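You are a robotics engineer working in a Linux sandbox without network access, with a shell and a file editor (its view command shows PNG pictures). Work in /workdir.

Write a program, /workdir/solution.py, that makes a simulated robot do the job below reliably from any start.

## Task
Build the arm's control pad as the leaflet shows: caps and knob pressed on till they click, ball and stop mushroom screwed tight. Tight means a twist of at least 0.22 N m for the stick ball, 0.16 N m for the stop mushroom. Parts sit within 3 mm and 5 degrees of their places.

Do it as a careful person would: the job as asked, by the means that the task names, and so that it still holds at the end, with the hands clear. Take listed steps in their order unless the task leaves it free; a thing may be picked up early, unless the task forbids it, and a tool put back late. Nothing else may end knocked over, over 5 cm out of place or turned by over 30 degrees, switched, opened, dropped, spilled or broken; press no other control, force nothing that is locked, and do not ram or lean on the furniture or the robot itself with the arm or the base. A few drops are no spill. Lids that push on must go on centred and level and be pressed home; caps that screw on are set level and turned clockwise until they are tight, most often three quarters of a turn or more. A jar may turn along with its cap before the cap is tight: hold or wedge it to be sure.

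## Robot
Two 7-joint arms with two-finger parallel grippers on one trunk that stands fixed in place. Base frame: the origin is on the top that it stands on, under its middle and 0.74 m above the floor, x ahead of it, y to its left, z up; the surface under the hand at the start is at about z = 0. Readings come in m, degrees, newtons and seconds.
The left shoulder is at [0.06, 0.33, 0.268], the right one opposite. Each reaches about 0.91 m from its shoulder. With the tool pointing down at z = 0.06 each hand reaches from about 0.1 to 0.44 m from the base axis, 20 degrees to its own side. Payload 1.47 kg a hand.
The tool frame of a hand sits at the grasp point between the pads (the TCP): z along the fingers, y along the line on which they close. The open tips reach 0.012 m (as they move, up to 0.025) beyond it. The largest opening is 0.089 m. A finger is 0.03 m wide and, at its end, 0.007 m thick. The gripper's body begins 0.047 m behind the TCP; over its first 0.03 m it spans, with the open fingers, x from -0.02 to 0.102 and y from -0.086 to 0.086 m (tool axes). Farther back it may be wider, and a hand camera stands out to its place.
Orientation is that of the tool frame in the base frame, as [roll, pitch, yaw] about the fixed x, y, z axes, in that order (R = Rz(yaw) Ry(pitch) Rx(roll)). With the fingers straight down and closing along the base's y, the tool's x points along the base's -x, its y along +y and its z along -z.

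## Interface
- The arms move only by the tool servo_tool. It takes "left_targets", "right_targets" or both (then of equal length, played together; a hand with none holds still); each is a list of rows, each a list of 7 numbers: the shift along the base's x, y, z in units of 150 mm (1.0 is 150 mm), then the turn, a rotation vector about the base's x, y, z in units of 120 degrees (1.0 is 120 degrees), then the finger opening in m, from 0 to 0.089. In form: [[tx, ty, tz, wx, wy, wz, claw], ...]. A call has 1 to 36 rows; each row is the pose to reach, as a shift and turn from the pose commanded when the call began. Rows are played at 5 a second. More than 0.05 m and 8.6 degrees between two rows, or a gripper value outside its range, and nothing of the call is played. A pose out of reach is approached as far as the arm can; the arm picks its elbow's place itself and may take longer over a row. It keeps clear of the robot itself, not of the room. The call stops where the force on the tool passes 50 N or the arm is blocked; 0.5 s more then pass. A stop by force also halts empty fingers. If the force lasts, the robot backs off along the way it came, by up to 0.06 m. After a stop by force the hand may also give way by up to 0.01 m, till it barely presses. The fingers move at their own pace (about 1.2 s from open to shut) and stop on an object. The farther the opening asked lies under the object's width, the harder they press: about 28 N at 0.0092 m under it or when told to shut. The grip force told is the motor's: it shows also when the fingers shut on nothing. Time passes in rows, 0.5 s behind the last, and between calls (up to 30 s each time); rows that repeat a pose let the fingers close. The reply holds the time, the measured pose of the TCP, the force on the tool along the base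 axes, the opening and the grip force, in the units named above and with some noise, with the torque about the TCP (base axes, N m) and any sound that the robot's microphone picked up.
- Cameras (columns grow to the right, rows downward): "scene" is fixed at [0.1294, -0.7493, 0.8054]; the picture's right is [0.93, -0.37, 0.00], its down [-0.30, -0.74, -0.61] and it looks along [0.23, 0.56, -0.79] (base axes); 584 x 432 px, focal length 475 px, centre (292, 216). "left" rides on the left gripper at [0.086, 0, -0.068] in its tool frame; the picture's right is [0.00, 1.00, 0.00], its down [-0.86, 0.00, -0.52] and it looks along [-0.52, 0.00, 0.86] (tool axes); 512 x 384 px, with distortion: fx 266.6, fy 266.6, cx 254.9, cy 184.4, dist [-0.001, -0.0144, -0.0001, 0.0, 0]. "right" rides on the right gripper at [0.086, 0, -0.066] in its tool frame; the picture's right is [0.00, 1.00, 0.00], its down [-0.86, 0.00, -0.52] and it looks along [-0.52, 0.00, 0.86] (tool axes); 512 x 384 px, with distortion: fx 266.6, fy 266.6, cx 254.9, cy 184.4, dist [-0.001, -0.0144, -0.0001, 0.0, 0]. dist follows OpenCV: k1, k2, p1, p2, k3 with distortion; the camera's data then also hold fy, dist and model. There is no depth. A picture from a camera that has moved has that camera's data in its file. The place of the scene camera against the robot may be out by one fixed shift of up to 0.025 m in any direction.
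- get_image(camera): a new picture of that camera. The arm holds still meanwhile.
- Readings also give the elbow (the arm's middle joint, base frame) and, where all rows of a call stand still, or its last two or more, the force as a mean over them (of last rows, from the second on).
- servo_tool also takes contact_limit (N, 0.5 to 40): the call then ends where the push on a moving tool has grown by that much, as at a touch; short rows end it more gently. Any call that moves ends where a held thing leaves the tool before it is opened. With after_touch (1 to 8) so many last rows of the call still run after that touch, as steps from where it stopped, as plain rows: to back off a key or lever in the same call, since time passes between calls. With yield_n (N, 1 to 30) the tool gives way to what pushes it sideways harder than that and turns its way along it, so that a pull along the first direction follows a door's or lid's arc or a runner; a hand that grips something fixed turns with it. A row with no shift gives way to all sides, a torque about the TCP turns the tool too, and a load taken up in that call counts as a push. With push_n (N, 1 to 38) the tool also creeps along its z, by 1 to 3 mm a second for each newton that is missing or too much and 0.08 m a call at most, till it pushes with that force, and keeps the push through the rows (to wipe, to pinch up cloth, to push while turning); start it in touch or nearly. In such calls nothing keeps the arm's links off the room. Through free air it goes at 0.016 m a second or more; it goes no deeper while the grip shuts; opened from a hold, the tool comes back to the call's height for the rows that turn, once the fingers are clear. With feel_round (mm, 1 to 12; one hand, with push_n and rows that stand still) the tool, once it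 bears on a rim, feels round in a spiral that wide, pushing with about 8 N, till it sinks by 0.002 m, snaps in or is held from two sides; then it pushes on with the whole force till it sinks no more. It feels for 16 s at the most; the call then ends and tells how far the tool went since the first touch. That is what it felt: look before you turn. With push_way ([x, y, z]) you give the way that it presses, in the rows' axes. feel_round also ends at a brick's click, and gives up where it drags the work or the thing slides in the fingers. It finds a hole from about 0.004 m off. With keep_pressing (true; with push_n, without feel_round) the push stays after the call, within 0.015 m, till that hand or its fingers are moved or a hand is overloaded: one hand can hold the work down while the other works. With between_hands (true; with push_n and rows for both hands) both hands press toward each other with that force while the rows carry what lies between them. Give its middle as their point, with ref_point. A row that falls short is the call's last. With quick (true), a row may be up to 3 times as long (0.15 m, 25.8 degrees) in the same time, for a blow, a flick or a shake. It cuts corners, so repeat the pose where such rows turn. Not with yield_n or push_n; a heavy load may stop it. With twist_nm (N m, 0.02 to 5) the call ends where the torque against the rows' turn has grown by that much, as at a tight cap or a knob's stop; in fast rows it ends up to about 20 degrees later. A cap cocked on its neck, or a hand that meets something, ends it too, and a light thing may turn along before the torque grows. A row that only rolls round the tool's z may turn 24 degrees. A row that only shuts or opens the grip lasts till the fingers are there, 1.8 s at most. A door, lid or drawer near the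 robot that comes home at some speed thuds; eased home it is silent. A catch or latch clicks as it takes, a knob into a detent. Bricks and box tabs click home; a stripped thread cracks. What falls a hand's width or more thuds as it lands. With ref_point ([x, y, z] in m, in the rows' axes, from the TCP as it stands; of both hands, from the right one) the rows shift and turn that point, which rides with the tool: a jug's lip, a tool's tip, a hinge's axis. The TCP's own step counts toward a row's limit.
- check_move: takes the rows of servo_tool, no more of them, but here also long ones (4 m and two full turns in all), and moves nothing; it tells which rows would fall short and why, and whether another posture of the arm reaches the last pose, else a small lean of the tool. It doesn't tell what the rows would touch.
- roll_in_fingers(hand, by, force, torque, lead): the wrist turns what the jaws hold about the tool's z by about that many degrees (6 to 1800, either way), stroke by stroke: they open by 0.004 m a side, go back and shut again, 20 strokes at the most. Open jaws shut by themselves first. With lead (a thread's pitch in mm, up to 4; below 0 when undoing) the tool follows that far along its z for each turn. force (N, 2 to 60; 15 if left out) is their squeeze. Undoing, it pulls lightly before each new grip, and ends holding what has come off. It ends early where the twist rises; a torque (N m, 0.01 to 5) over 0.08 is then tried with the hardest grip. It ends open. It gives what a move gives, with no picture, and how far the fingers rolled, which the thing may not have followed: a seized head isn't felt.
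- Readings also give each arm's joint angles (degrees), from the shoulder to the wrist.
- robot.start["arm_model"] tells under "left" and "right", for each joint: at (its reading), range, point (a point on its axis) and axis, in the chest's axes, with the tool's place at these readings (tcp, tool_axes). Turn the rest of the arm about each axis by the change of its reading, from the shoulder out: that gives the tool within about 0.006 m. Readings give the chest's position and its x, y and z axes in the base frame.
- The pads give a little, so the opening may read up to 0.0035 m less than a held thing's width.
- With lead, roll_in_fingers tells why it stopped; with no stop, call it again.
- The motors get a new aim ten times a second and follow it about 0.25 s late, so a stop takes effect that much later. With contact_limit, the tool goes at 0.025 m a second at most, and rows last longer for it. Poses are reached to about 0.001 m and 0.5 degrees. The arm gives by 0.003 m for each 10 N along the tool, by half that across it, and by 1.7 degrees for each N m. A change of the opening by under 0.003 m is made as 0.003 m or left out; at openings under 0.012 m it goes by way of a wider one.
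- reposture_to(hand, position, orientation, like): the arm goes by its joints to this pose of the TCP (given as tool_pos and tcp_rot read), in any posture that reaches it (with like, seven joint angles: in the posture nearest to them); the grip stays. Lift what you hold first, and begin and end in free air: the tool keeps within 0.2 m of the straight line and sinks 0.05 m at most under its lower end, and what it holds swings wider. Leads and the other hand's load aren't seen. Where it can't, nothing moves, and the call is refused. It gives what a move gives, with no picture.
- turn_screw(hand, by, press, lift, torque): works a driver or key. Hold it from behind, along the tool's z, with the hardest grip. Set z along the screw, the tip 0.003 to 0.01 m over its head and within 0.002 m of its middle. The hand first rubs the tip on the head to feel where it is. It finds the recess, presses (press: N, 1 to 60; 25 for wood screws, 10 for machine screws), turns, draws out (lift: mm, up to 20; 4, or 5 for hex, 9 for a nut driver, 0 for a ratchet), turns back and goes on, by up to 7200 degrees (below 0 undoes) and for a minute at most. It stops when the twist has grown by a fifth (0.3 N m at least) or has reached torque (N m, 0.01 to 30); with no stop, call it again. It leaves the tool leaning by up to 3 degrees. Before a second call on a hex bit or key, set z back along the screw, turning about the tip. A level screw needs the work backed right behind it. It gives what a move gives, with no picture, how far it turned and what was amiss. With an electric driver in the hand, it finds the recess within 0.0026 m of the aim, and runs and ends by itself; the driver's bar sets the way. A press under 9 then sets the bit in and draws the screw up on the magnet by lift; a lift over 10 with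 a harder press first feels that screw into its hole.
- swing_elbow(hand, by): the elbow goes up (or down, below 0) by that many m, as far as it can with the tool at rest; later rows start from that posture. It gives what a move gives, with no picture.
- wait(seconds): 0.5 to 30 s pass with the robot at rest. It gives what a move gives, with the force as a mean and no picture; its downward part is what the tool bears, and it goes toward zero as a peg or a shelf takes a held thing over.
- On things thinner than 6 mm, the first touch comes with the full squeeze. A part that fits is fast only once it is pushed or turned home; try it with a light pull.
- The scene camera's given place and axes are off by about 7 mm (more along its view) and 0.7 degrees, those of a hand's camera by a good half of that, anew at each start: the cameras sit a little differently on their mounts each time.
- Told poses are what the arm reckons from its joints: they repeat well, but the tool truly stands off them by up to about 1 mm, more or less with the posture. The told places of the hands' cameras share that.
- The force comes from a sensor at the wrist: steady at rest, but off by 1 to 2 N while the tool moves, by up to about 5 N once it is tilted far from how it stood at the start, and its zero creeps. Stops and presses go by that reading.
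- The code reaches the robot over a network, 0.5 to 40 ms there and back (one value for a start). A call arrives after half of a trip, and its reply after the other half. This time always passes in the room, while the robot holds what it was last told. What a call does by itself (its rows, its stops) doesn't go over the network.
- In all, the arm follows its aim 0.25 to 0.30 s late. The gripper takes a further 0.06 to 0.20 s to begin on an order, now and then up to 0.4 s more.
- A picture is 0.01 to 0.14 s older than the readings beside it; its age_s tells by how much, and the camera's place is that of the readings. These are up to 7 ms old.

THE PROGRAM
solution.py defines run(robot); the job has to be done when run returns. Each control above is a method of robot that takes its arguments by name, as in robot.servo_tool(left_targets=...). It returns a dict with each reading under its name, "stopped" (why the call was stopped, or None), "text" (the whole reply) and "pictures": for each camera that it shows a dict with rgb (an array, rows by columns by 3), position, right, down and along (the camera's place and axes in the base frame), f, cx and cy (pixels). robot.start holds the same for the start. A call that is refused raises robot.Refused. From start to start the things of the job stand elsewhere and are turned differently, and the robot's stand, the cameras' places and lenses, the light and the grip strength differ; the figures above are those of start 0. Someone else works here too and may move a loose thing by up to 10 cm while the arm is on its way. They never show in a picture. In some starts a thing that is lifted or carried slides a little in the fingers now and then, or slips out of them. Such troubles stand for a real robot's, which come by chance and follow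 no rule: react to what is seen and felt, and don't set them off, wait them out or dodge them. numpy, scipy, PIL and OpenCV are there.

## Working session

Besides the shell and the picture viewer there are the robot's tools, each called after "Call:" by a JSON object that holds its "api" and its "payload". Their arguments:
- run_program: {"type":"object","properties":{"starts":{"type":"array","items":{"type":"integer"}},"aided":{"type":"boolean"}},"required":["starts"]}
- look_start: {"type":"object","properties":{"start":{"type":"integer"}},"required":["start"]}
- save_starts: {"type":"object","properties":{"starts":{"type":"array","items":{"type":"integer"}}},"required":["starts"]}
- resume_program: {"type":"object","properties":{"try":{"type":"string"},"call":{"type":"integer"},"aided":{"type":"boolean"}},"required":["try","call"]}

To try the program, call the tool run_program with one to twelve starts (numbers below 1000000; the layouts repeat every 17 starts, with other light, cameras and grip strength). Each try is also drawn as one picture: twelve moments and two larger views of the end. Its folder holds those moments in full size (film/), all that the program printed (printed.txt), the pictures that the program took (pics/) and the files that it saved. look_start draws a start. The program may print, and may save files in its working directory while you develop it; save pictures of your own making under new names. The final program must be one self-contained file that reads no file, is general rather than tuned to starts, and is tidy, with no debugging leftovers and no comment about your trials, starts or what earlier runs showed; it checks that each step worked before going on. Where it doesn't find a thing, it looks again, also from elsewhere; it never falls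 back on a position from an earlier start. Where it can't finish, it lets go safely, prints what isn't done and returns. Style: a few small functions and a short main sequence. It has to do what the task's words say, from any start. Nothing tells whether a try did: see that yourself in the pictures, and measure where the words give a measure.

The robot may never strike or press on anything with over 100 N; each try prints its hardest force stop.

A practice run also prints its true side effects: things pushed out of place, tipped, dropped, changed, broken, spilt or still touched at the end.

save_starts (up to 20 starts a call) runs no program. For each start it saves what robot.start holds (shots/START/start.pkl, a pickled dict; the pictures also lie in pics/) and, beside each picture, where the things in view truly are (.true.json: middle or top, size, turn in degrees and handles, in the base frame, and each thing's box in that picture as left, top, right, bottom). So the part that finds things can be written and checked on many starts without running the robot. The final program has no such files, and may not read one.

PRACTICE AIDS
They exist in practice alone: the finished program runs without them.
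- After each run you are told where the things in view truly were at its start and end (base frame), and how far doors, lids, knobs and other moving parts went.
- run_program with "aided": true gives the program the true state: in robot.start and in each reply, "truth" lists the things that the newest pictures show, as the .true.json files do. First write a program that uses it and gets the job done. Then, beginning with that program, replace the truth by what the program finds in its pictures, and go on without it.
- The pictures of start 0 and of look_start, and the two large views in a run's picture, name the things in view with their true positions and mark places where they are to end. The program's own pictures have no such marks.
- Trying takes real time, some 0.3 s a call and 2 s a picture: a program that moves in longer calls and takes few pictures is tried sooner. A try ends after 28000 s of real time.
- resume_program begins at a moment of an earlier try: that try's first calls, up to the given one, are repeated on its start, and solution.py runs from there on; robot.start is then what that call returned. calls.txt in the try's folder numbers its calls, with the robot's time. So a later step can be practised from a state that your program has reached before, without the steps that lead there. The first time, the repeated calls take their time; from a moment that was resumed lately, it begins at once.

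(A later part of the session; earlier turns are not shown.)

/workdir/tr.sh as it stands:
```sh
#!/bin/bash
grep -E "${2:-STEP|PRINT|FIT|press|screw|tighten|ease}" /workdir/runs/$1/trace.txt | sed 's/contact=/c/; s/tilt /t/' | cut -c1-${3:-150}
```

```bash
cd /workdir; head -60 tmp/top.log; ./tr.sh 032_start2 . 170 | awk '$1+0>=100 && $1+0<=330 || /FIT|STEP|PRINT/' | sed -n '/STEP ring DROP/,$p' | grep -v "LOOK.*search" | head -170
```

```text
10:36:43
%Cpu(s):  4.5 us,  4.5 sy,  0.0 ni, 86.4 id,  2.3 wa,  0.0 hi,  0.0 si,  2.3 st 
MiB Mem :   3987.2 total,   3550.1 free,    365.7 used,    292.7 buff/cache     
MiB Swap:      0.0 total,      0.0 free,      0.0 used.   3621.6 avail Mem 

  PID USER      PR  NI    VIRT    RES    SHR S  %CPU  %MEM     TIME+ COMMAND
  433 root      20   0   42380  25504   5544 S   4.9   0.6   2:17.29 python3.13
    1 root      10 -10   62972  12072   9284 S   0.0   0.3   0:29.92 process_a+
    2 root      20   0       0      0      0 S   0.0   0.0   0:00.01 kthreadd
    3 root      20   0       0      0      0 S   0.0   0.0   0:00.00 pool_work+
    4 root       0 -20       0      0      0 I   0.0   0.0   0:00.00 kworker/R+
10:37:03
%Cpu(s):  0.0 us,  2.4 sy,  0.0 ni, 97.6 id,  0.0 wa,  0.0 hi,  0.0 si,  0.0 st 
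MiB Mem :   3987.2 total,   3652.4 free,    325.4 used,    230.6 buff/cache     
MiB Swap:      0.0 total,      0.0 free,      0.0 used.   3661.8 avail Mem 

  PID USER      PR  NI    VIRT    RES    SHR S  %CPU  %MEM     TIME+ COMMAND
  433 root      20   0   42380  25504   5544 S   4.9   0.6   2:17.51 python3.13
 5094 agent     20   0    8484   5592   3332 R   4.9   0.1   0:00.01 top
    1 root      10 -10   62280  11468   9284 S   0.0   0.3   0:29.93 process_a+
    2 root      20   0       0      0      0 S   0.0   0.0   0:00.01 kthreadd
    3 root      20   0       0      0      0 S   0.0   0.0   0:00.00 pool_work+
10:37:23
%Cpu(s):  0.0 us,  0.0 sy,  0.0 ni, 97.6 id,  0.0 wa,  0.0 hi,  0.0 si,  2.4 st 
MiB Mem :   3987.2 total,   3687.9 free,    326.9 used,    192.8 buff/cache     
MiB Swap:      0.0 total,      0.0 free,      0.0 used.   3660.3 avail Mem 

  PID USER      PR  NI    VIRT    RES    SHR S  %CPU  %MEM     TIME+ COMMAND
    1 root      10 -10   62280  11468   9284 S   0.0   0.3   0:29.94 process_a+
    2 root      20   0       0      0      0 S   0.0   0.0   0:00.01 kthreadd
    3 root      20   0       0      0      0 S   0.0   0.0   0:00.00 pool_work+
    4 root       0 -20       0      0      0 I   0.0   0.0   0:00.00 kworker/R+
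    5 root       0 -20       0      0      0 I   0.0   0.0   0:00.00 kworker/R+
10:37:43
%Cpu(s):  2.4 us,  0.0 sy,  0.0 ni, 95.2 id,  0.0 wa,  0.0 hi,  0.0 si,  2.4 st 
MiB Mem :   3987.2 total,   3453.8 free,    467.2 used,    287.3 buff/cache     
MiB Swap:      0.0 total,      0.0 free,      0.0 used.   3520.0 avail Mem 

  PID USER      PR  NI    VIRT    RES    SHR S  %CPU  %MEM     TIME+ COMMAND
  433 root      20   0   42380  25504   5544 S   4.8   0.6   2:17.95 python3.13
    1 root      10 -10   64636  13212   9284 S   0.0   0.3   0:30.02 process_a+
    2 root      20   0       0      0      0 S   0.0   0.0   0:00.01 kthreadd
    3 root      20   0       0      0      0 S   0.0   0.0   0:00.00 pool_work+
    4 root       0 -20       0      0      0 I   0.0   0.0   0:00.00 kworker/R+
10:38:04
%Cpu(s): 78.6 us, 21.4 sy,  0.0 ni,  0.0 id,  0.0 wa,  0.0 hi,  0.0 si,  0.0 st 
MiB Mem :   3987.2 total,   3392.4 free,    535.2 used,    280.7 buff/cache     
MiB Swap:      0.0 total,      0.0 free,      0.0 used.   3452.0 avail Mem 

  PID USER      PR  NI    VIRT    RES    SHR S  %CPU  %MEM     TIME+ COMMAND
 5112 agent     20   0  523336 133660  60132 R 103.2   3.3   0:05.75 python3.13
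 5116 agent     20   0  507596 117876  60084 R  98.3   2.9   0:06.17 python3.13
    1 root      10 -10   64636  13252   9284 S   0.0   0.3   0:30.04 process_a+
    2 root      20   0       0      0      0 S   0.0   0.0   0:00.01 kthreadd
    3 root      20   0       0      0      0 S   0.0   0.0   0:00.00 pool_work+
10:38:24
%Cpu(s): 39.5 us, 11.6 sy,  0.0 ni, 39.5 id,  0.0 wa,  0.0 hi,  0.0 si,  9.3 st 
MiB Mem :   3987.2 total,   3417.2 free,    510.6 used,    280.5 buff/cache     
MiB Swap:      0.0 total,      0.0 free,      0.0 used.   3476.6 avail Mem 

==== STEP ring DROP [ 360.95 -249.48  -89.99]
108 144 r fetch/search T [ 26.5 179.5 219.7] f [-0.9 -0.3  0.2] tz 0.0 g 88.3 t0.2  
111 150 r fetch/take_any/hover T [-25.8 126.5 140.2] f [-0.7 -0.3  0.5] tz -0.01 g 55.7 t20.0  
112 LOOK 27 take_any/take/seen_again
   FIT take_any/take/seen_again ring shift(tool) [0.53 0.89 0.19] in tool [  4.73   1.4  150.92] t0.0 share 0.81
113 152 r fetch/take_any/take T [-26.5 153.8  65.9] f [-0.6 -0.2  0.2] tz 0.0 g 55.7 t19.9  
114 LOOK 28 take_any/take/seen_again
115 155 r fetch/take_any/take T [-26.6 167.6  30.9] f [-0.6 -0.   0.5] tz 0.0 g 55.7 t20.2 c5  
116 157 r take_any/take/grip T [-27.1 168.9  35.1] f [ 1.3 -0.1  7. ] tz -0.02 g 18.9 t20.6  
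117 LOOK 29 fetch/take_any/take
   FIT fetch/take_any/take ring shift(tool) [-4.06 -0.1  -1.53] in tool [-3.12  0.16 36.33] t0.0 share 0.19
118 159 r take_any/take/grip T [-27.1 168.6  35.3] f [-0.8 -0.2  0.5] tz -0.01 g 55.7 t20.6  
PRINT ring for DROP: the fingers did not shut on the ring
119 160 r recover/lift T [-24.8 127.9 135.2] f [-0.7 -0.1  0.1] tz 0.0 g 55.7 t20.3  
121 164 r fetch/take_any/hover T [-24.3 126.9 135.5] f [-0.8  0.1  0.4] tz 0.01 g 55.7 t19.9  
122 LOOK 30 take_any/take/seen_again
   FIT take_any/take/seen_again ring shift(tool) [ 4.62 -0.41  1.67] in tool [ 11.42  -1.15 148.24] t0.0 share 0.92
PRINT ring for DROP: something is in the way beside the ring
124 170 r fetch/take_any/park T [-163.8  -10.4  400.3] f [-0.3 -0.5 -0.2] tz 0.0 g 55.7 t0.3  
125 173 r fetch/take_any/park T [-131.4  -48.9  800.2] f [-0.7  1.5 -0.3] tz 0.23 g 55.7 t90.0  
127 180 r fetch/take_any/hover T [-77.5 139.  139.9] f [0.6 0.  0.3] tz 0.0 g 43.5 t0.4  
128 LOOK 31 take_any/take/seen_again
129 182 r fetch/take_any/take T [-78.6 139.2  66.2] f [ 0.8 -0.1  0.2] tz 0.0 g 43.5 t0.2  
130 LOOK 32 take_any/take/seen_again
131 186 r fetch/take_any/take T [-77.9 140.7  30.7] f [ 1. -0. -0.] tz 0.0 g 43.5 t0.2 c5  
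132 187 r take_any/take/grip T [-78.  140.6  30.7] f [ 1.2 -0.3  0.3] tz 0.0 g 21.6 t0.3  
133 LOOK 33 fetch/take_any/take
   FIT fetch/take_any/take knob shift(tool) [ 0.11  0.22 -0.  ] in tool [ 0.96 -0.06 30.7 ] t0.0 share 1.0
134 189 r take_any/take/lift F [-78.7 139.1 109.7] f [ 0.9 -0.1 -0.3] tz 0.0 g 21.6 t0.0  
136 191 r fetch/set_down F [-240.5   88.2  109.3] f [0.7 0.1 0.1] tz 0.0 g 21.6 t0.1  
137 192 r fetch/set_down F [-240.    88.8   14.2] f [ 1.  0. -0.] tz 0.0 g 21.6 t0.1  
138 196 r fetch/set_down F [-240.3   88.9   -0.1] f [0.8 0.3 0.4] tz 0.01 g 21.6 t0.1 c2.5 row 18 (): touch by as much as was asked; the commanded pose now lies  
139 198 r set_down/let_go/grip T [-240.2   89.9   30.5] f [0.7 0.1 0.2] tz 0.0 g 37.6 t0.1  
140 199 r fetch/set_down/lift T [-239.9   89.9  139.8] f [ 1.2  0.1 -0.2] tz 0.0 g 37.6 t0.1  
142 207 r fetch/take_any/park T [-163.9  -10.   400.2] f [-0.3 -0.5  0. ] tz 0.0 g 37.6 t0.2  
143 210 r fetch/take_any/park T [-131.3  -48.6  799.8] f [-1.2  1.5 -0.1] tz 0.23 g 37.6 t90.0  
PRINT ring for DROP: the ring is out of reach
145 216 r fetch/search T [-37.4 179.2 220. ] f [-0.7 -0.2 -0.1] tz 0.0 g 88.8 t0.3  
148 219 r fetch/search T [ 59.1 149.4 220.4] f [-0.4 -0.1 -0.2] tz 0.01 g 88.8 t0.2  
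151 222 r fetch/search T [188.1  27.1 219.5] f [-0.8  0.5  0.1] tz 0.0 g 88.8 t0.1  
154 226 r fetch/search T [-201.4  -40.3  221. ] f [-0.4 -0.2 -0.2] tz 0.0 g 88.8 t0.1  
157 229 r fetch/take_any/hover T [-286.1 -175.   139.1] f [-0.5 -0.6  0.2] tz 0.0 g 56.0 t0.4  
158 LOOK 38 take_any/take/seen_again
159 232 r fetch/take_any/take T [-285.2 -175.9   63.3] f [-0.1 -0.5 -0.2] tz 0.0 g 56.0 t0.2  
160 LOOK 39 take_any/take/seen_again
161 235 r fetch/take_any/take T [-286.2 -174.4   26.8] f [-0.3 -0.4  0.3] tz 0.0 g 56.0 t0.1 c5  
162 237 r take_any/take/grip T [-286.2 -174.4   26.8] f [-0.3 -0.4  0.4] tz 0.0 g 33.6 t0.1  
163 LOOK 40 fetch/take_any/take
   FIT fetch/take_any/take ring shift(tool) [-0.21  0.59 -0.  ] in tool [-0.7   0.04 26.8 ] t0.0 share 0.6
164 238 r take_any/take/lift F [-285.5 -174.8  113.3] f [-0.3 -0.6 -0.1] tz 0.0 g 33.6 t0.2  
166 241 r go_over F [ 50.9 -37.4 113.1] f [-0.  -0.7  0. ] tz 0.0 g 33.6 t0.1  
167 LOOK 41 go_over
   FIT check_hold ring shift(tool) [ 0.05 -0.1  -0.  ] in tool [-0.65 -0.06 26.8 ] t0.1 share 0.97
168 243 r  F [ 50.  -37.1  50.3] f [-0.  -0.9 -0.1] tz 0.0 g 33.6 t0.1  
169 244 r  F [ 49.1 -36.7  45.5] f [ 0.2 -0.4  0.2] tz 0.0 g 33.6 t0.1  
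170 244 r  F [ 50.  -36.7  42.6] f [-0.  -0.5  0. ] tz 0.0 g 33.6 t0.1  
171 246 r ease_down F [ 50.3 -36.8  41.5] f [ 0.1 -0.6  0. ] tz 0.0 g 33.6 t0.1  
172 247 r ease_down F [ 50.4 -36.8  40.2] f [-0.9 -0.8  0.1] tz 0.01 g 33.6 t0.1  
173 248 r ease_down F [ 50.3 -37.1  38.3] f [ 0.1 -0.6  0.1] tz 0.0 g 33.6 t0.1  
174 249 r ease_down F [ 50.4 -37.1  37.2] f [-0.  -0.7  0.2] tz 0.0 g 33.6 t0.1  
175 250 r ease_down F [ 50.6 -36.8  36.2] f [-0.4 -1.5  3.2] tz 0.0 g 33.6 t0.1  
176 251 r let_go/grip T [ 49.7 -36.8  62. ] f [-0.2 -0.8  0.2] tz 0.0 g 43.5 t0.1  
177 252 r lift T [ 50.  -37.1 139.8] f [ 0.1 -0.4 -0.1] tz 0.0 g 43.5 t0.2  
178 LOOK 42 check_seat
   FIT check_seat ring shift(tool) [0.21 0.12 0.  ] in tool [  0.07  -0.09 103.8 ] t0.0 share 0.73
==== STEP ring TURN [ 361.94 -249.53  -89.98]
180 256 r fetch/search T [ 100.3 -107.9  219.8] f [-0.7  0.2 -0. ] tz 0.0 g 88.8 t0.4  
183 261 r fetch/search T [-291.7   48.7  220.3] f [-0.8 -0.5 -0.4] tz 0.0 g 88.8 t0.4  
186 266 r fetch/search T [-110.1 -259.4  220.1] f [-0.3 -0.4 -0.3] tz 0.0 g 88.8 t0.4  
189 270 r fetch/search T [-238.3 -235.4  219.5] f [-0.3 -0.8 -0.1] tz 0.0 g 88.8 t0.3  
192 278 r fetch/search T [279.2 237.  220. ] f [-0.7  0.3 -0.1] tz 0.0 g 88.8 t0.2  
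195 282 r fetch/search T [ 295.9 -197.9  220.6] f [-0.1  0.5 -0.1] tz 0.0 g 88.8 t0.4  
198 286 r fetch/search T [ 267.6 -356.   219.8] f [ 0.2  0.6 -0. ] tz 0.0 g 88.8 t0.2  
201 295 r fetch/search T [-244.3  225.9  219.6] f [-0.5  0.2 -0. ] tz 0.0 g 88.8 t0.3  
202 296 r fetch/search T [-244.   225.9  219.9] f [-0.8 -0.  -0.2] tz 0.0 g 88.8 t0.2  
205 303 r fetch/search T [ 414.2 -105.6  220.1] f [-0.4  0.8  0. ] tz 0.0 g 88.8 t0.1  
208 311 r fetch/search T [-417.8 -142.7  220.2] f [-0.1 -0.7  0.2] tz 0.01 g 88.8 t0.1  
211 319 r fetch/search T [439.8  80.6 219.8] f [-0.4  0.5 -0.2] tz 0.0 g 88.8 t0.1  
214 323 r fetch/search T [257.1 293.2 220. ] f [-0.6  0.3 -0. ] tz 0.0 g 88.8 t0.0  
217 332 r fetch/take_any/park T [-163.4  -11.3  400.7] f [-0.4 -0.1  0. ] tz 0.0 g 88.8 t0.1  
218 335 r fetch/take_any/park T [-130.   -49.9  800.2] f [-0.8  1.7 -0.5] tz 0.27 g 88.8 t90.0  
220 342 l fetch/take_any/hover T [-26.8 118.1 139.7] f [ 0.5  1.2 -1. ] tz 0.08 g 56.0 t25.0  
221 LOOK 55 take_any/take/seen_again
   FIT take_any/take/seen_again ring shift(tool) [3.07 1.49 1.42] in tool [  5.97   2.82 156.91] t0.0 share 0.53
PRINT ring for TURN: the ring is not where it was seen
223 346 l fetch/search/park T [-335.   -10.7  399.8] f [-0.2  0.6 -0.2] tz 0.0 g 56.0 t0.2  
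224 349 l fetch/search/park T [-367.5  -49.4  799.9] f [-0.3 -1.1 -3.1] tz -0.19 g 56.0 t90.0  
226 353 r fetch/search T [-37.3 178.5 219.9] f [-0.7 -0.4  0.3] tz 0.0 g 88.8 t0.2  
229 356 r fetch/search T [ 58.3 148.7 220.1] f [-0.9 -0.1  0.2] tz 0.0 g 88.8 t0.2  
232 361 r fetch/search T [-432.2   47.4  220.3] f [-0.5 -0.7  0.2] tz 0.0 g 88.8 t0.0  
235 365 r fetch/search T [-359.2 -333.7  219.8] f [ 0.1 -0.9  0.4] tz 0.0 g 88.8 t0.3  
238 375 r fetch/search T [ 418.1 -332.6  219.5] f [-0.   0.9  0. ] tz 0.0 g 88.8 t0.1  
241 380 r fetch/search T [435.6 206.5 220.2] f [-0.5  0.6  0.2] tz 0.0 g 88.8 t0.2  
243 ? fetch/search row 16: the arm would meet the robot's body; short
244 ? fetch/search row 16: the arm would meet the robot's body; short
245 ? fetch/search row 21: the arm would meet the other arm; short by
246 ? fetch/search row 20: the arm would meet the other arm; short by
247 ? fetch/search row 20: the arm would meet the other arm; short by
248 ? fetch/search row 21: the arm would meet the other arm; short by
249 ? fetch/search row 17: the arm would meet the robot's body; short
250 ? fetch/search row 17: the arm would meet the robot's body; short
251 ? fetch/search row 22: the arm would meet the other arm; short by
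253 386 r fetch/search/park T [-163.7  -10.9  399.7] f [-0.7 -0.4  0.2] tz 0.0 g 88.8 t0.3  
254 390 r fetch/search/park T [-131.2  -49.7  800.5] f [-0.4  1.8 -0. ] tz 0.28 g 88.8 t90.0  
256 394 l fetch/search T [-318.1  261.   220.3] f [-0.6  0.4 -0.5] tz -0.01 g 88.8 t0.1  
259 397 l fetch/search T [-474.2  177.2  219.6] f [-0.1  0.3 -0.2] tz -0.01 g 88.8 t0.2  
262 404 l fetch/search T [-389.9 -344.8  220. ] f [ 0.2  0.4 -0.3] tz -0.01 g 88.8 t0.3  
265 408 l fetch/search/park T [-335.   -10.6  400.5] f [-0.6  0.7 -0.4] tz -0.01 g 88.8 t0.2  
266 411 l fetch/search/park T [-366.9  -49.9  800.5] f [-0.7 -1.3 -2.7] tz -0.22 g 88.8 t90.2  
268 415 r fetch/search T [-11.8 -93.9 220.3] f [-0.7  0.   0.3] tz 0.0 g 88.8 t0.1  
271 419 r fetch/search T [ -5.4 149.2 219.7] f [-1.1 -0.4  0.3] tz 0.0 g 88.8 t0.3  
274 422 r fetch/search T [-198.8   21.6  220. ] f [-0.9 -0.4  0.3] tz 0.0 g 88.8 t0.5  
277 428 r fetch/search T [188.2  57.9 219.8] f [-0.7  0.7  0.3] tz 0.0 g 88.8 t0.3  
280 435 r fetch/search T [193.9 -93.8 220.1] f [-0.7  1.   0. ] tz 0.0 g 88.8 t0.2  
283 444 r fetch/search T [-258.   143.4  220.3] f [-0.9 -0.2  0.3] tz 0.0 g 88.8 t0.4  
286 452 r fetch/search T [ -99.9 -229.6  219.2] f [-0.6 -0.9  0.1] tz 0.0 g 88.8 t0.2  
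289 462 r fetch/search T [248.9 176.4 220.5] f [-0.1  0.5  0.3] tz 0.0 g 88.8 t0.3  
292 472 r fetch/search T [-237.8 -200.6  220. ] f [-0.6 -0.9  0.2] tz 0.0 g 88.8 t0.4  
295 481 r fetch/search T [ 265.9 -242.6  220.5] f [-0.1  0.6  0.3] tz 0.0 g 88.8 t0.4  
298 489 r fetch/search T [-110.  -339.7  219.6] f [-0.3 -0.7  0.2] tz 0.0 g 88.8 t0.5  
301 499 r fetch/search T [381.9 -41.5 220.2] f [-0.6  0.5  0.4] tz 0.0 g 88.8 t0.2  
304 506 r fetch/search T [-358.2 -171.8  220. ] f [-0.3 -0.8  0.6] tz 0.0 g 88.8 t0.0  
307 516 r fetch/search T [275.5 287.3 220.3] f [-1.   0.4  0.1] tz 0.0 g 88.8 t0.2  
310 524 r fetch/take_any/hover T [-26.8 116.5 139.4] f [-0.6 -0.   0.7] tz 0.01 g 55.7 t24.9  
311 LOOK 79 take_any/take/seen_again
   FIT take_any/take/seen_again ring shift(tool) [1.07 1.47 0.51] in tool [  4.38   1.37 155.73] t0.0 share 0.69
312 526 r fetch/take_any/take T [-26.2 151.6  67.3] f [-0.   0.2  0.7] tz 0.03 g 55.7 t25.0  
313 LOOK 80 take_any/take/seen_again
   FIT take_any/take/seen_again ring shift(tool) [ 0.24 -0.12  0.11] in tool [ 3.07 -0.54 75.69] t0.0 share 0.86
314 530 r fetch/take_any/take T [-26.8 169.3  30.7] f [-0.6  0.4  0.5] tz 0.03 g 55.7 t25.0 c5  
315 532 r take_any/take/grip T [-27.6 168.8  33.4] f [ 1.3 -0.8  4.7] tz 0.01 g 18.9 t25.2  
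316 LOOK 81 fetch/take_any/take
   FIT fetch/take_any/take ring shift(tool) [4.04 0.36 1.9 ] in tool [ 5.68  0.75 39.58] t0.0 share 0.37
317 535 r take_any/take/grip T [-28.3 168.5  34.3] f [-0.6  0.1  0.7] tz 0.01 g 56.3 t25.2  
PRINT ring for TURN: the fingers did not shut on the ring
318 536 r recover/lift T [-24.2 119.  136.5] f [-0.5  0.2  0.4] tz 0.01 g 56.3 t25.0  
320 540 r fetch/take_any/park T [-162.9  -10.7  396.4] f [-0.8 -0.3  0.2] tz 0.0 g 56.3 t0.4  
321 544 r fetch/take_any/park T [-130.6  -49.5  797.2] f [-0.2  1.4  0.3] tz 0.22 g 56.3 t89.8  
323 549 l fetch/take_any/hover T [-26.4 118.3 139.2] f [-0.1  1.  -0.8] tz 0.04 g 56.0 t25.0  
324 LOOK 82 take_any/take/seen_again
   FIT take_any/take/seen_again ring shift(tool) [4.45 1.45 2.08] in tool [  7.29   1.3  156.99] t0.0 share 0.33
PRINT ring for TURN: the ring is not where it was seen
326 554 l fetch/search/park T [-335.5  -10.4  400.6] f [ 0.1  0.  -0.2] tz 0.0 g 56.0 t0.1  
327 557 l fetch/search/park T [-367.2  -49.6  800.3] f [-0.7 -0.9 -3.6] tz -0.15 g 56.0 t89.8  
329 562 r fetch/search T [-36.9 179.1 219.2] f [-0.8  0.1  0.3] tz 0.0 g 88.8 t0.1  
PRINT ring for TURN: no ring is in sight
PRINT ring for TURN: no ring is in sight
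PRINT ring for TURN: no ring is in sight
PRINT ring for TURN: no ring is in sight
PRINT ring for TURN: no ring is in sight
PRINT ring for TURN: no ring is in sight
PRINT ring for TURN: no ring is in sight
PRINT post)
```

View /workdir/runs/032_start2/film.png

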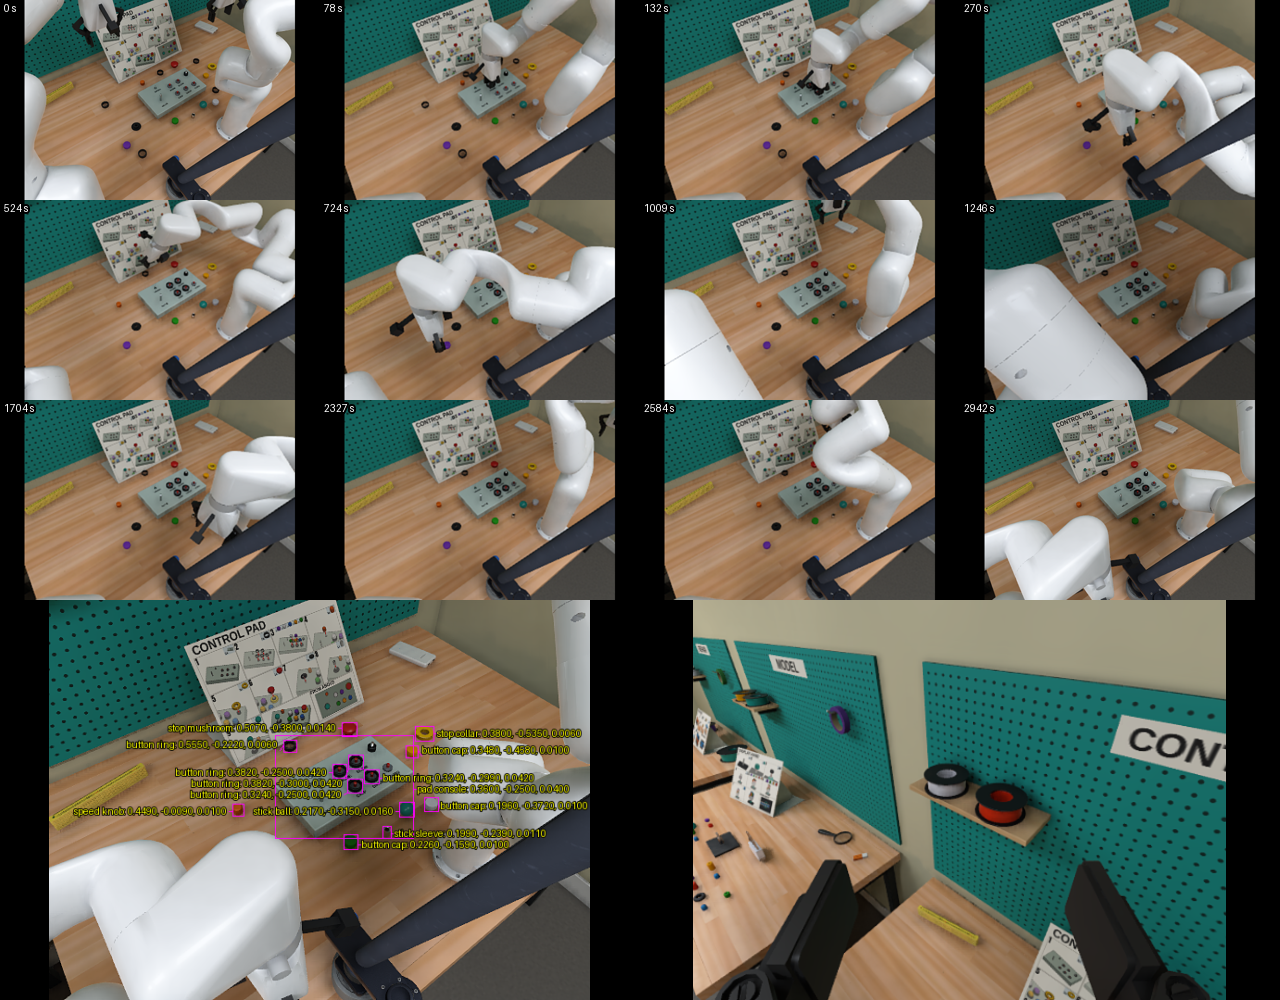

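View /workdir/runs/032_start0/film.png

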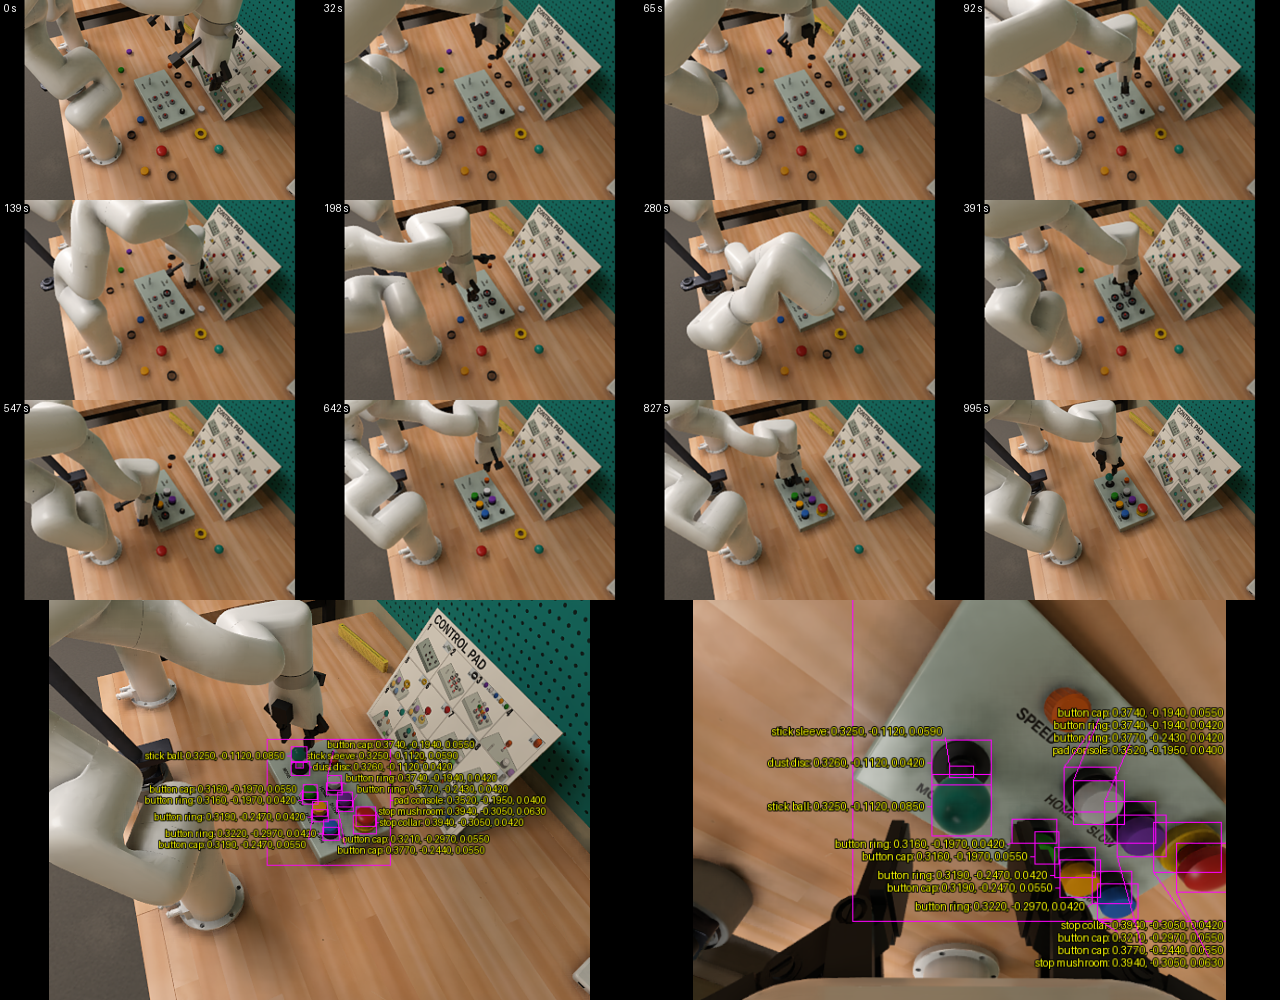

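```bash
cd /workdir; grep -E "^%Cpu" tmp/top.log | awk '{print $2}' | tr '\n' ' '; echo; for r in runs/03[01]_*; do echo $r; tail -1 $r/printed.txt | cut -c1-250; ls -l --time-style=full-iso $r/printed.txt | awk '{print $7}'; done; cat tmp/common.py; cat tmp/t13.py; cat tmp/t14.py
```

```text
4.5 0.0 0.0 2.4 78.6 39.5 0.0 0.0 0.0 0.0 0.0 50.0 0.0 4.8 34.1 0.0 2.5 0.0 0.0 2.4 2.4 2.5 0.0 2.4 0.0 0.0 0.0 0.0 0.0 2.4 0.0 0.0 0.0 48.7 2.4 2.5 0.0 0.0 0.0 2.4 2.4 2.4 0.0 12.5 2.4 0.0 0.0 46.3 0.0 2.4 0.0 2.4 2.4 2.3 2.4 2.4 31.7 0.0 0.0 0.0 
runs/030_start1
322 pictures 43 real 713 sim 463
09:33:07.001678135
runs/030_start3
602 pictures 93 real 1306 sim 0
09:43:03.399152900
runs/031_start1
435 pictures 75 real 1718 sim 708
10:19:13.759474211
runs/031_start16
502 pictures 66 real 2054 sim 0
10:24:54.054077130
runs/031_start3
399 pictures 71 real 1524 sim 658
10:16:03.788829624
runs/031_start6
296 pictures 52 real 1201 sim 493
10:10:41.856874207
import pickle,json,time,glob,sys
exec(''.join(open(f).read() for f in sorted(glob.glob('/workdir/src/*.py'))))
np.set_printoptions(suppress=True,precision=2,linewidth=190)
def load(run):
    d=pickle.load(open(glob.glob(f'/workdir/runs/{run}*/log.pkl')[0],'rb')); out=[]
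    for e in d['views']:
        p=dict(e['picture']); p['rgb']=cv2.imdecode(p['rgb'],1)
        v=View(p,e['tool'],e['tool_axes'],e['gap']).mounted(d['mounts'][e['side']]); v.truth=e['truth']; v.tag=e['tag']; v.call=e['call']; v.side=e['side']; v.extra=e.get('extra'); out.append(v)
    return out,Frame(*d['frame'])
def bgr(v): return v.rgb.astype(np.uint8)[...,::-1].copy()
def sheet(ims,cols,out='/workdir/tmp/a.png',scale=1):
    ims=[cv2.resize(i,None,fx=scale,fy=scale,interpolation=cv2.INTER_AREA if scale<1 else cv2.INTER_CUBIC) for i in ims]
    while len(ims)%cols: ims.append(ims[0]*0)
    cv2.imwrite(out,np.vstack([np.hstack(ims[i:i+cols]) for i in range(0,len(ims),cols)]))
RUNS=['025_start0','027_start5','027_start16','029_start2','029_start3','029_start4','029_start6','029_start7','029_start12']
def truths(V):
    T={}
    for v in V:
        for t in v.truth or []:
            if t['size'][0]<0.06: T[tuple(t['centre'])]=t['name'].split()[1]
    return [(n,np.array(c)*1000) for c,n in T.items()]
def top_colour(v,f):
    px=v.project(f.to_base(grid(HALF-10,5.0)+[0,0,TOP])); c=v.sample(px)[v.inside(px)&(px[...,1]<230)]
    return np.median(c,0) if len(c)>300 else None
exec(open('tmp/common.py').read())
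ims=[]
for run,i in [a.split(':') for a in sys.argv[1:]]:
    V,f=load([r for r in RUNS if r.endswith('start'+run)][0] if '_' not in run else run); v=V[int(i)]
    hidden=hidden_table(v,f); table=(cover(v,f.to_base(grid((500,340),20.0).reshape(-1,3)))>hidden)
    c=sort_colours(v,table); im=np.uint8(COLOURS)[c][...,::-1].copy(); im[~table]//=2
    a=bgr(v)
    for p in see_parts(v,Bench(f)): cv2.putText(a,f'{p.kind.name[:5]} {p.score:.2f}',tuple(v.project([*p.place,10]).astype(int).tolist()),0,.4,(0,255,255))
    ims+=[a,im]
sheet(ims,4,scale=.9)
exec(open('tmp/common.py').read())
V,f=load(sys.argv[1]); ims=[]
K={k.name:k for k in KINDS}
for i in map(int,sys.argv[2:]):
    v=V[i]; k=K[v.extra['step'][0]]; hid=own_fingers(v); f=Frame(*v.extra['frame'])
    if 'seat' in v.tag: foot=f.to_base([*POSTS[v.extra['step'][1]],k.home])
    elif v.extra['held']: foot=v.tool+v.tool_axes@v.extra['held'][1]
    else: foot=v.tool+v.tool_axes[:,2]*tip_reach(k.width); foot[2]=0
    ft,ax,sh=fit_part(v,k,foot,np.eye(3),hid,8,(5,5,.01,.01))
    c=v.project(foot+[0,0,k.height/2]); S=2.5; G=c+grid((70,70),1/S)[...,:2]; im=(255*(v.sample(G).clip(0,255)/255)**.7).astype(np.uint8)[...,::-1].copy()
    cv2.drawContours(im,cv2.findContours(np.uint8(v.sample(G,hid)>.5),1,1)[0],-1,(255,255,0))
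    pts,n=outline(v,k,ft,ax)
    for p in v.project(ft+pts): cv2.circle(im,tuple(((p-c+70)*S).round().astype(int).tolist()),1,(0,255,0) if k.name[0]!='g' else (0,0,255),-1)
    cv2.putText(im,f'{i} {v.tag.split("/")[-1]} {sh:.2f}',(4,16),0,.55,(0,255,255)); ims.append(im)
sheet(ims,5)
```

```bash
cd /workdir; ./tr.sh 032_start0 . 170 | sed -n '/STEP ring DROP/,/STEP white/p' | grep -v "LOOK.*search" | head -120; ./tr.sh 032_start0 "RESULT|check_seat.*shift|twist|roll_in" 260
```

```text
==== STEP ring DROP [ 353.12 -195.12  -86.66]
126 188 r fetch/search T [185.4  58.7 220.6] f [ 0.   0.8 -0.5] tz 0.0 g 88.9 t0.3  
129 192 r fetch/search T [-203.   -41.6  219.6] f [-0.7  0.1 -0.1] tz 0.01 g 88.9 t0.1  
132 197 r fetch/search T [  73.7 -109.9  219.7] f [-0.9  0.9 -0.3] tz 0.02 g 88.9 t0.1  
135 200 r fetch/take_any/hover T [  98.3 -152.9  140.6] f [0.2 0.4 0.4] tz -0.01 g 56.0 t15.1  
136 LOOK 35 take_any/take/seen_again
137 203 r fetch/take_any/take T [  99.4 -173.2   65.8] f [0.4 0.6 0. ] tz -0.01 g 56.0 t14.9  
138 LOOK 36 take_any/take/seen_again
139 206 r fetch/take_any/take T [  99.9 -173.2   65. ] f [0.4 0.3 0.4] tz -0.01 g 56.0 t14.9 c5  
PRINT ring for DROP: the fingers did not get down beside the ring
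140 207 r recover/lift T [  96.8 -154.2  139.9] f [ 0.2  0.5 -0. ] tz -0.02 g 56.0 t14.7  
142 208 r fetch/take_any/hover T [ 104.  -153.6  139.8] f [ 0.4  0.8 -0.1] tz -0.02 g 56.0 t14.9  
143 LOOK 37 take_any/take/seen_again
144 211 r fetch/take_any/take T [ 102.5 -173.    66.4] f [0.2 0.6 0.1] tz -0.02 g 56.0 t15.1  
145 LOOK 38 take_any/take/seen_again
146 213 r fetch/take_any/take T [ 102.  -173.8   64.3] f [0.7 0.4 0.3] tz -0.02 g 56.0 t15.1 c5  
PRINT ring for DROP: the fingers did not get down beside the ring
147 214 r recover/lift T [ 103.2 -153.2  140.3] f [0.3 0.6 0.2] tz -0.02 g 56.0 t15.0  
149 216 r fetch/take_any/hover T [  91.2 -154.6  140. ] f [-0.   0.6 -0.1] tz -0.02 g 56.0 t15.0  
150 LOOK 39 take_any/take/seen_again
151 220 r fetch/take_any/take T [  97.  -173.9   66.4] f [0.3 0.8 0.2] tz -0.03 g 56.0 t15.2  
152 LOOK 40 take_any/take/seen_again
153 224 r fetch/take_any/take T [ 100.8 -184.5   29.8] f [-0.   0.7  0.3] tz -0.03 g 56.0 t15.1 c5  
154 226 r take_any/take/grip T [ 100.8 -184.5   29.7] f [0.1 0.8 0.6] tz -0.03 g 33.6 t15.1  
155 LOOK 41 fetch/take_any/take
   FIT fetch/take_any/take ring shift(tool) [-0.35  0.32  0.09] in tool [ 1.87  0.38 30.26] t0.0 share 0.41
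156 227 r take_any/take/lift F [  93.6 -161.3  110.8] f [0.7 1.  0.1] tz -0.04 g 33.6 t14.9  
158 230 r fetch/set_down F [-119.2 -201.9  109.7] f [-0.8  0.6 -0.8] tz -0.03 g 33.6 t14.6  
159 232 r fetch/set_down F [ -94.3 -208.    15.5] f [-0.8  0.4 -1.1] tz -0.01 g 33.6 t14.6  
160 236 r fetch/set_down F [ -94.7 -207.8   -0.4] f [-0.9  0.5 -0.5] tz -0.01 g 33.6 t14.6 c2.5 row 19 (): touch by as much as was asked; the commanded pose now lies  
161 237 r set_down/let_go/grip T [-100.5 -206.8   29.3] f [-0.9  0.6 -0.5] tz -0.01 g 49.7 t14.6  
162 239 r fetch/set_down/lift T [-128.2 -200.5  139.9] f [-1.1  0.6 -1.1] tz -0.02 g 49.7 t14.6  
164 244 r fetch/take_any/hover T [ 316.  -117.5  139.7] f [ 1.   0.9 -0.2] tz 0.01 g 55.6 t0.2  
165 LOOK 42 take_any/take/seen_again
166 246 r fetch/take_any/take T [ 316.3 -118.6   63.6] f [ 0.9  0.6 -0.2] tz 0.0 g 55.6 t0.2  
167 LOOK 43 take_any/take/seen_again
168 250 r fetch/take_any/take T [ 316.6 -118.5   27. ] f [ 0.8  0.6 -0.3] tz 0.01 g 55.6 t0.3 c5  
169 251 r take_any/take/grip T [ 316.6 -118.5   27. ] f [ 0.7  0.4 -0.1] tz 0.01 g 33.3 t0.3  
170 LOOK 44 fetch/take_any/take
   FIT fetch/take_any/take ring shift(tool) [ 3.67 -1.61 -0.01] in tool [ 2.91 -1.67 26.99] t0.0 share 0.42
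171 253 r take_any/take/lift F [ 316.7 -115.7  112.5] f [ 0.7  0.6 -0.6] tz 0.01 g 33.3 t0.3  
173 258 r go_over F [ 46.8 -39.1 112.4] f [-1.  -0.1 -0.6] tz 0.01 g 33.3 t0.5  
174 LOOK 45 go_over
   FIT check_hold ring shift(tool) [-3.6   1.84  0.01] in tool [-0.69  0.17 27.  ] t0.7 share 1.0
PRINT ring for DROP: the ring has moved in the fingers
176 262 r recover/set_down F [270.1 -26.6 113.3] f [ 0.5  0.9 -0.6] tz 0.0 g 33.3 t0.2  
177 264 r recover/set_down F [270.  -27.   15.1] f [ 0.8  0.6 -0.3] tz 0.0 g 33.3 t0.3  
178 268 r recover/set_down F [270.4 -26.7  -0.1] f [0.3 0.3 0.3] tz 0.01 g 33.3 t0.3 c2.5 row 19 (): touch by as much as was asked; the commanded pose now lies  
179 270 r set_down/let_go/grip T [270.5 -29.9  26.9] f [ 0.5  0.6 -0.3] tz 0.0 g 50.0 t0.3  
180 271 r recover/set_down/lift T [269.9 -29.9 140.1] f [ 0.6  0.9 -0.3] tz 0.0 g 50.0 t0.2  
182 275 r fetch/take_any/hover T [ -90.3 -209.7  139.9] f [-0.8  0.5 -0.1] tz 0.01 g 56.0 t0.1  
183 LOOK 46 take_any/take/seen_again
184 277 r fetch/take_any/take T [ -95.3 -206.9   62.9] f [-0.6  0.6 -0.4] tz 0.0 g 56.0 t0.2  
185 LOOK 47 take_any/take/seen_again
186 280 r fetch/take_any/take T [ -96.2 -207.1   26.8] f [-0.6  0.5  0.1] tz 0.0 g 56.0 t0.3 c5  
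187 282 r take_any/take/grip T [ -96.2 -207.1   26.9] f [-0.6  0.4  0.2] tz 0.0 g 33.9 t0.3  
188 LOOK 48 fetch/take_any/take
   FIT fetch/take_any/take ring shift(tool) [-0.12  0.02 -0.  ] in tool [-0.76  0.38 26.9 ] t0.0 share 0.74
189 284 r take_any/take/lift F [ -95.1 -207.5  113.3] f [-0.6  0.3 -0.3] tz 0.01 g 33.9 t0.3  
191 287 r go_over F [ 51.3 -36.6 113.2] f [-0.7  0.2 -0.5] tz 0.0 g 33.9 t0.4  
192 LOOK 49 go_over
   FIT check_hold ring shift(tool) [-0.06 -0.13 -0.  ] in tool [-0.81  0.24 26.89] t0.6 share 0.94
193 288 r  F [ 49.5 -37.4  50.7] f [-0.5  0.3 -0.4] tz 0.01 g 33.9 t0.1  
194 289 r  F [ 50.3 -36.6  45.8] f [-1.   0.  -0.2] tz 0.01 g 33.9 t0.1  
195 290 r  F [ 49.5 -37.6  42.4] f [-1.   0.1 -0.3] tz 0.01 g 33.9 t0.1  
196 291 r ease_down F [ 49.6 -37.5  40.2] f [-0.6  0.6 -0.4] tz 0.0 g 33.9 t0.1  
197 292 r ease_down F [ 49.7 -37.5  39.2] f [-0.5  0.1 -0.3] tz 0.0 g 33.9 t0.1  
198 293 r ease_down F [ 49.6 -37.3  38. ] f [-0.5  0.3 -0.3] tz 0.0 g 33.9 t0.1  
199 294 r ease_down F [ 49.6 -37.1  36.1] f [-0.7  0.4  0.7] tz 0.01 g 33.9 t0.1  
200 295 r let_go/grip T [ 48.7 -37.3  63. ] f [-0.7  0.3 -0. ] tz 0.01 g 44.1 t0.1  
201 296 r lift T [ 48.3 -37.4 140.3] f [-0.8  0.2 -0.5] tz 0.01 g 44.1 t0.1  
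202 LOOK 50 check_seat
   FIT check_seat ring shift(tool) [ 0.19 -0.04 -0.  ] in tool [ -1.08   0.13 104.3 ] t0.0 share 0.69
   RESULT check_seat True
==== STEP ring TURN [ 352.28 -194.9   -86.55]
204 302 r fetch/take_any/hover T [269.8 -28.9 139.6] f [ 0.4  0.4 -0.2] tz 0.01 g 56.0 t0.3  
205 LOOK 51 take_any/take/seen_again
206 304 r fetch/take_any/take T [269.4 -29.7  62.5] f [ 0.5  0.8 -0.5] tz 0.01 g 56.0 t0.2  
207 LOOK 52 take_any/take/seen_again
208 307 r fetch/take_any/take T [271.  -30.1  27.4] f [ 0.6  0.5 -0.5] tz 0.0 g 56.0 t0.2 c5  
209 309 r take_any/take/grip T [271.1 -30.1  27.4] f [ 0.3  0.6 -0.1] tz 0.01 g 33.3 t0.3  
210 LOOK 53 fetch/take_any/take
   FIT fetch/take_any/take ring shift(tool) [ 0.86  1.21 -0.01] in tool [ 0.56  0.35 27.4 ] t0.0 share 0.68
211 310 r take_any/take/lift F [271.9 -29.9 113. ] f [ 0.1  0.3 -0.6] tz -0.01 g 33.3 t0.3  
213 315 r go_over F [ 99.3 -36.2 112.9] f [-0.7 -0.  -0.5] tz 0.0 g 33.3 t0.4  
214 LOOK 54 go_over
   FIT check_hold ring shift(tool) [-1.08 -0.09 -0.  ] in tool [-0.52  0.26 27.4 ] t0.7 share 0.99
PRINT ring for TURN: the ring has moved in the fingers
216 319 r recover/set_down F [270.2 -29.2 112.3] f [ 0.3  0.4 -0.5] tz 0.0 g 33.3 t0.2  
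217 321 r recover/set_down F [270.3 -30.2  13.7] f [ 0.2  0.2 -0.3] tz 0.0 g 33.3 t0.2  
218 325 r recover/set_down F [270.1 -29.6  -0. ] f [ 0.2  0.7 -0.2] tz 0.0 g 33.3 t0.2 c2.5 row 18 (): touch by as much as was asked; the commanded pose now lies  
219 326 r set_down/let_go/grip T [269.6 -29.9  27.3] f [-0.1  0.6 -0.2] tz 0.0 g 50.0 t0.2  
220 328 r recover/set_down/lift T [269.9 -30.  139.8] f [ 0.   0.3 -0.4] tz 0.01 g 50.0 t0.2  
222 329 r fetch/take_any/hover T [270.1 -29.9 140. ] f [ 0.2  0.2 -0.5] tz 0.01 g 56.0 t0.2  
223 LOOK 55 take_any/take/seen_again
224 332 r fetch/take_any/take T [269.1 -29.9  62.5] f [ 0.3  0.3 -0.6] tz -0.01 g 56.0 t0.3  
225 LOOK 56 take_any/take/seen_again
226 335 r fetch/take_any/take T [270.1 -30.6  27.6] f [ 0.4  0.2 -0.2] tz 0.01 g 56.0 t0.2 c5  
227 337 r take_any/take/grip T [270.2 -30.7  27.5] f [ 0.1  0.3 -0.3] tz 0.0 g 32.9 t0.2  
228 LOOK 57 fetch/take_any/take
   FIT fetch/take_any/take ring shift(tool) [ 0.1  1.1 -0. ] in tool [ 0.18  0.34 27.5 ] t0.0 share 0.47
229 338 r take_any/take/lift F [270.5 -30.7 113. ] f [ 0.1  0.4 -0.6] tz 0.0 g 32.9 t0.2  
231 343 r go_over F [ 99.6 -36.2 112.4] f [-0.5 -0.1 -0.6] tz 0.0 g 32.9 t0.3  
232 LOOK 58 go_over
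   FIT check_hold ring shift(tool) [-0.6  -0.09 -0.  ] in tool [-0.42  0.25 27.5 ] t0.4 share 0.99
233 344 r  F [100.4 -37.4  50.6] f [-0.5 -0.3 -0.4] tz 0.01 g 32.9 t0.4  
234 345 r  F [ 99.2 -37.2  45.4] f [ 0.  -0.1 -0.6] tz 0.01 g 32.9 t0.3  
235 346 r  F [100.7 -36.4  42.4] f [-0.4  0.3 -0.4] tz 0.0 g 32.9 t0.3  
236 347 r ease_down F [100.7 -36.5  41. ] f [-0.1 -0.  -0.2] tz 0.0 g 32.9 t0.3  
237 348 r ease_down F [100.6 -36.6  40.2] f [-0.2 -0.3 -0.4] tz 0.0 g 32.9 t0.3  
238 349 r ease_down F [100.7 -36.4  38. ] f [-0.3 -0.  -0.5] tz 0.0 g 32.9 t0.3  
239 350 r ease_down F [100.8 -36.5  36.9] f [-0.3 -0.  -0.2] tz 0.0 g 32.9 t0.3  
240 351 r let_go/grip T [100.5 -36.9  64.3] f [-0.2 -0.  -0.3] tz 0.0 g 44.1 t0.3  
241 352 r lift T [100.3 -37.7 140.1] f [-0.7 -0.  -0.5] tz 0.0 g 44.1 t0.4  
242 LOOK 59 check_seat
   FIT check_seat ring shift(tool) [-0.44  0.26  0.  ] in tool [ -0.48   0.42 104.1 ] t0.0 share 0.63
   RESULT check_seat True
==== STEP white cap HOME [ 352.09 -194.8   -86.54]
   FIT check_seat ring shift(tool) [0.07 0.21 0.  ] in tool [  0.29   0.08 103.5 ] t0.0 share 0.72
   RESULT check_seat True
   FIT check_seat ring shift(tool) [0.46 0.05 0.  ] in tool [  0.43   0.12 104.7 ] t0.0 share 0.7
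   RESULT check_seat True
   FIT check_seat ring shift(tool) [0.02 0.46 0.  ] in tool [ -0.16   0.07 103.8 ] t0.0 share 0.65
   RESULT check_seat True
   FIT check_seat ring shift(tool) [ 0.19 -0.04 -0.  ] in tool [ -1.08   0.13 104.3 ] t0.0 share 0.69
   RESULT check_seat True
   FIT check_seat ring shift(tool) [-0.44  0.26  0.  ] in tool [ -0.48   0.42 104.1 ] t0.0 share 0.63
   RESULT check_seat True
   RESULT press True
   FIT check_seat white cap shift(tool) [-0.09 -0.13 -0.  ] in tool [ 0.19  0.35 95.7 ] t0.0 share 0.87
   RESULT check_seat True
   RESULT press True
   FIT check_seat purple cap shift(tool) [ 0.1  -0.18 -0.  ] in tool [-0.93 -0.24 95.7 ] t0.0 share 0.97
   RESULT check_seat True
   RESULT press True
   FIT check_seat green cap shift(tool) [ 0.02 -0.11 -0.  ] in tool [-0.34  0.22 96.4 ] t0.0 share 0.8
   RESULT check_seat True
   RESULT press True
   FIT check_seat amber cap shift(tool) [ 0.04 -0.16 -0.  ] in tool [ 1.13 -0.88 97.  ] t0.0 share 0.82
   RESULT check_seat True
   RESULT press True
   FIT check_seat blue cap shift(tool) [-0.06 -0.05 -0.  ] in tool [ 0.12 -0.18 96.8 ] t0.0 share 1.0
   RESULT check_seat True
   RESULT press True
   FIT check_seat knob shift(tool) [ 0.1  -0.55  0.  ] in tool [-0.98 -0.51 99.9 ] t0.0 share 0.95
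   RESULT check_seat True
   FIT check_seat collar shift(tool) [-0.37 -0.47 -0.  ] in tool [ -0.01   0.6  104.3 ] t0.0 share 0.73
   RESULT check_seat True
524 780 r screw T [112.8  34.9  86.9] f [ 0.9  0.5 -0.3] tz 0.01 g 58.8 t0.8 hand=right by=1800 force=15 torque=0.12 lead=1.25 the twist at the wrist rose to the torque asked for time_s: 779.9
525 783 r screw/twist T [112.7  35.3  87.1] f [-0.5  1.  -0.6] tz 0.0 g 51.4 t0.2  
526 785 r screw/twist/grip T [112.6  35.3  87.2] f [-0.6  1.1  0.1] tz 0.0 g 39.5 t0.2  
527 786 r screw/twist T [112.6  35.3  87.2] f [-0.7  1.5  0.3] tz 0.23 g 39.5 t0.2 twist_n=5  
528 786 r screw/twist T [112.7  35.3  87.2] f [-1.   1.5  0.1] tz 0.28 g 39.5 t0.2 twist_n=5  
529 787 r screw/twist T [112.7  35.3  87.2] f [-0.6  1.2  0.1] tz 0.29 g 39.5 t0.2 twist_n=5  
530 788 r screw/twist/grip T [112.7  35.4  87.2] f [-0.   1.1 -0.1] tz 0.0 g 52.5 t0.2  
   RESULT screw True
   FIT check_seat mushroom shift(tool) [-0.73  0.73  0.  ] in tool [ 0.28  0.31 90.6 ] t0.0 share 0.87
   RESULT check_seat True
   FIT check_seat dust disc shift(tool) [ 0.15 -0.22  0.  ] in tool [ -1.36  -0.16 104.3 ] t0.0 share 0.93
   RESULT check_seat True
   FIT check_seat sleeve shift(tool) [ 1.09  0.11 -0.  ] in tool [-0.04 -0.09 92.3 ] t0.0 share 0.36
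   RESULT check_seat False
605 984 r screw T [-84.7 -24.  103.8] f [0.3 0.8 0. ] tz 0.0 g 49.3 t0.9 hand=right by=1800 force=15 torque=0.12 lead=1.0 the twist at the wrist rose to the torque asked for time_s: 983.5
606 987 r screw/twist T [-84.7 -23.9 103.9] f [-0.5  0.2  0.3] tz 0.0 g 46.5 t0.2  
607 988 r screw/twist/grip T [-84.6 -23.7 104. ] f [-0.5  1.1  0.6] tz 0.01 g 34.3 t0.2  
608 989 r screw/twist T [-84.6 -23.7 104. ] f [-2.8 -0.3  2.7] tz 0.2 g 34.3 t0.2 twist_n=5  
609 990 r screw/twist T [-84.6 -23.7 103.9] f [-2.7  0.3  2.3] tz 0.19 g 34.3 t0.2 twist_n=5  
610 991 r screw/twist T [-84.6 -23.7 103.8] f [-3.6  0.   3. ] tz 0.2 g 33.9 t0.2 twist_n=5  
611 992 r screw/twist T [-84.6 -23.6 103.8] f [-1.8 -1.3  1.3] tz 0.36 g 33.9 t0.4 twist_n=5  
612 992 r screw/twist T [-84.7 -23.6 103.8] f [0.7 0.1 0.1] tz 0.43 g 33.9 t0.2 twist_n=5  
613 994 r screw/twist/grip T [-84.7 -23.6 103.8] f [-0.4  0.2  0.1] tz 0.0 g 46.5 t0.1  
   RESULT screw True
   FIT check_seat ball shift(tool) [ 0.18 -0.08 -0.  ] in tool [ 1.2   0.75 70.9 ] t0.0 share 0.7
   RESULT check_seat True
```

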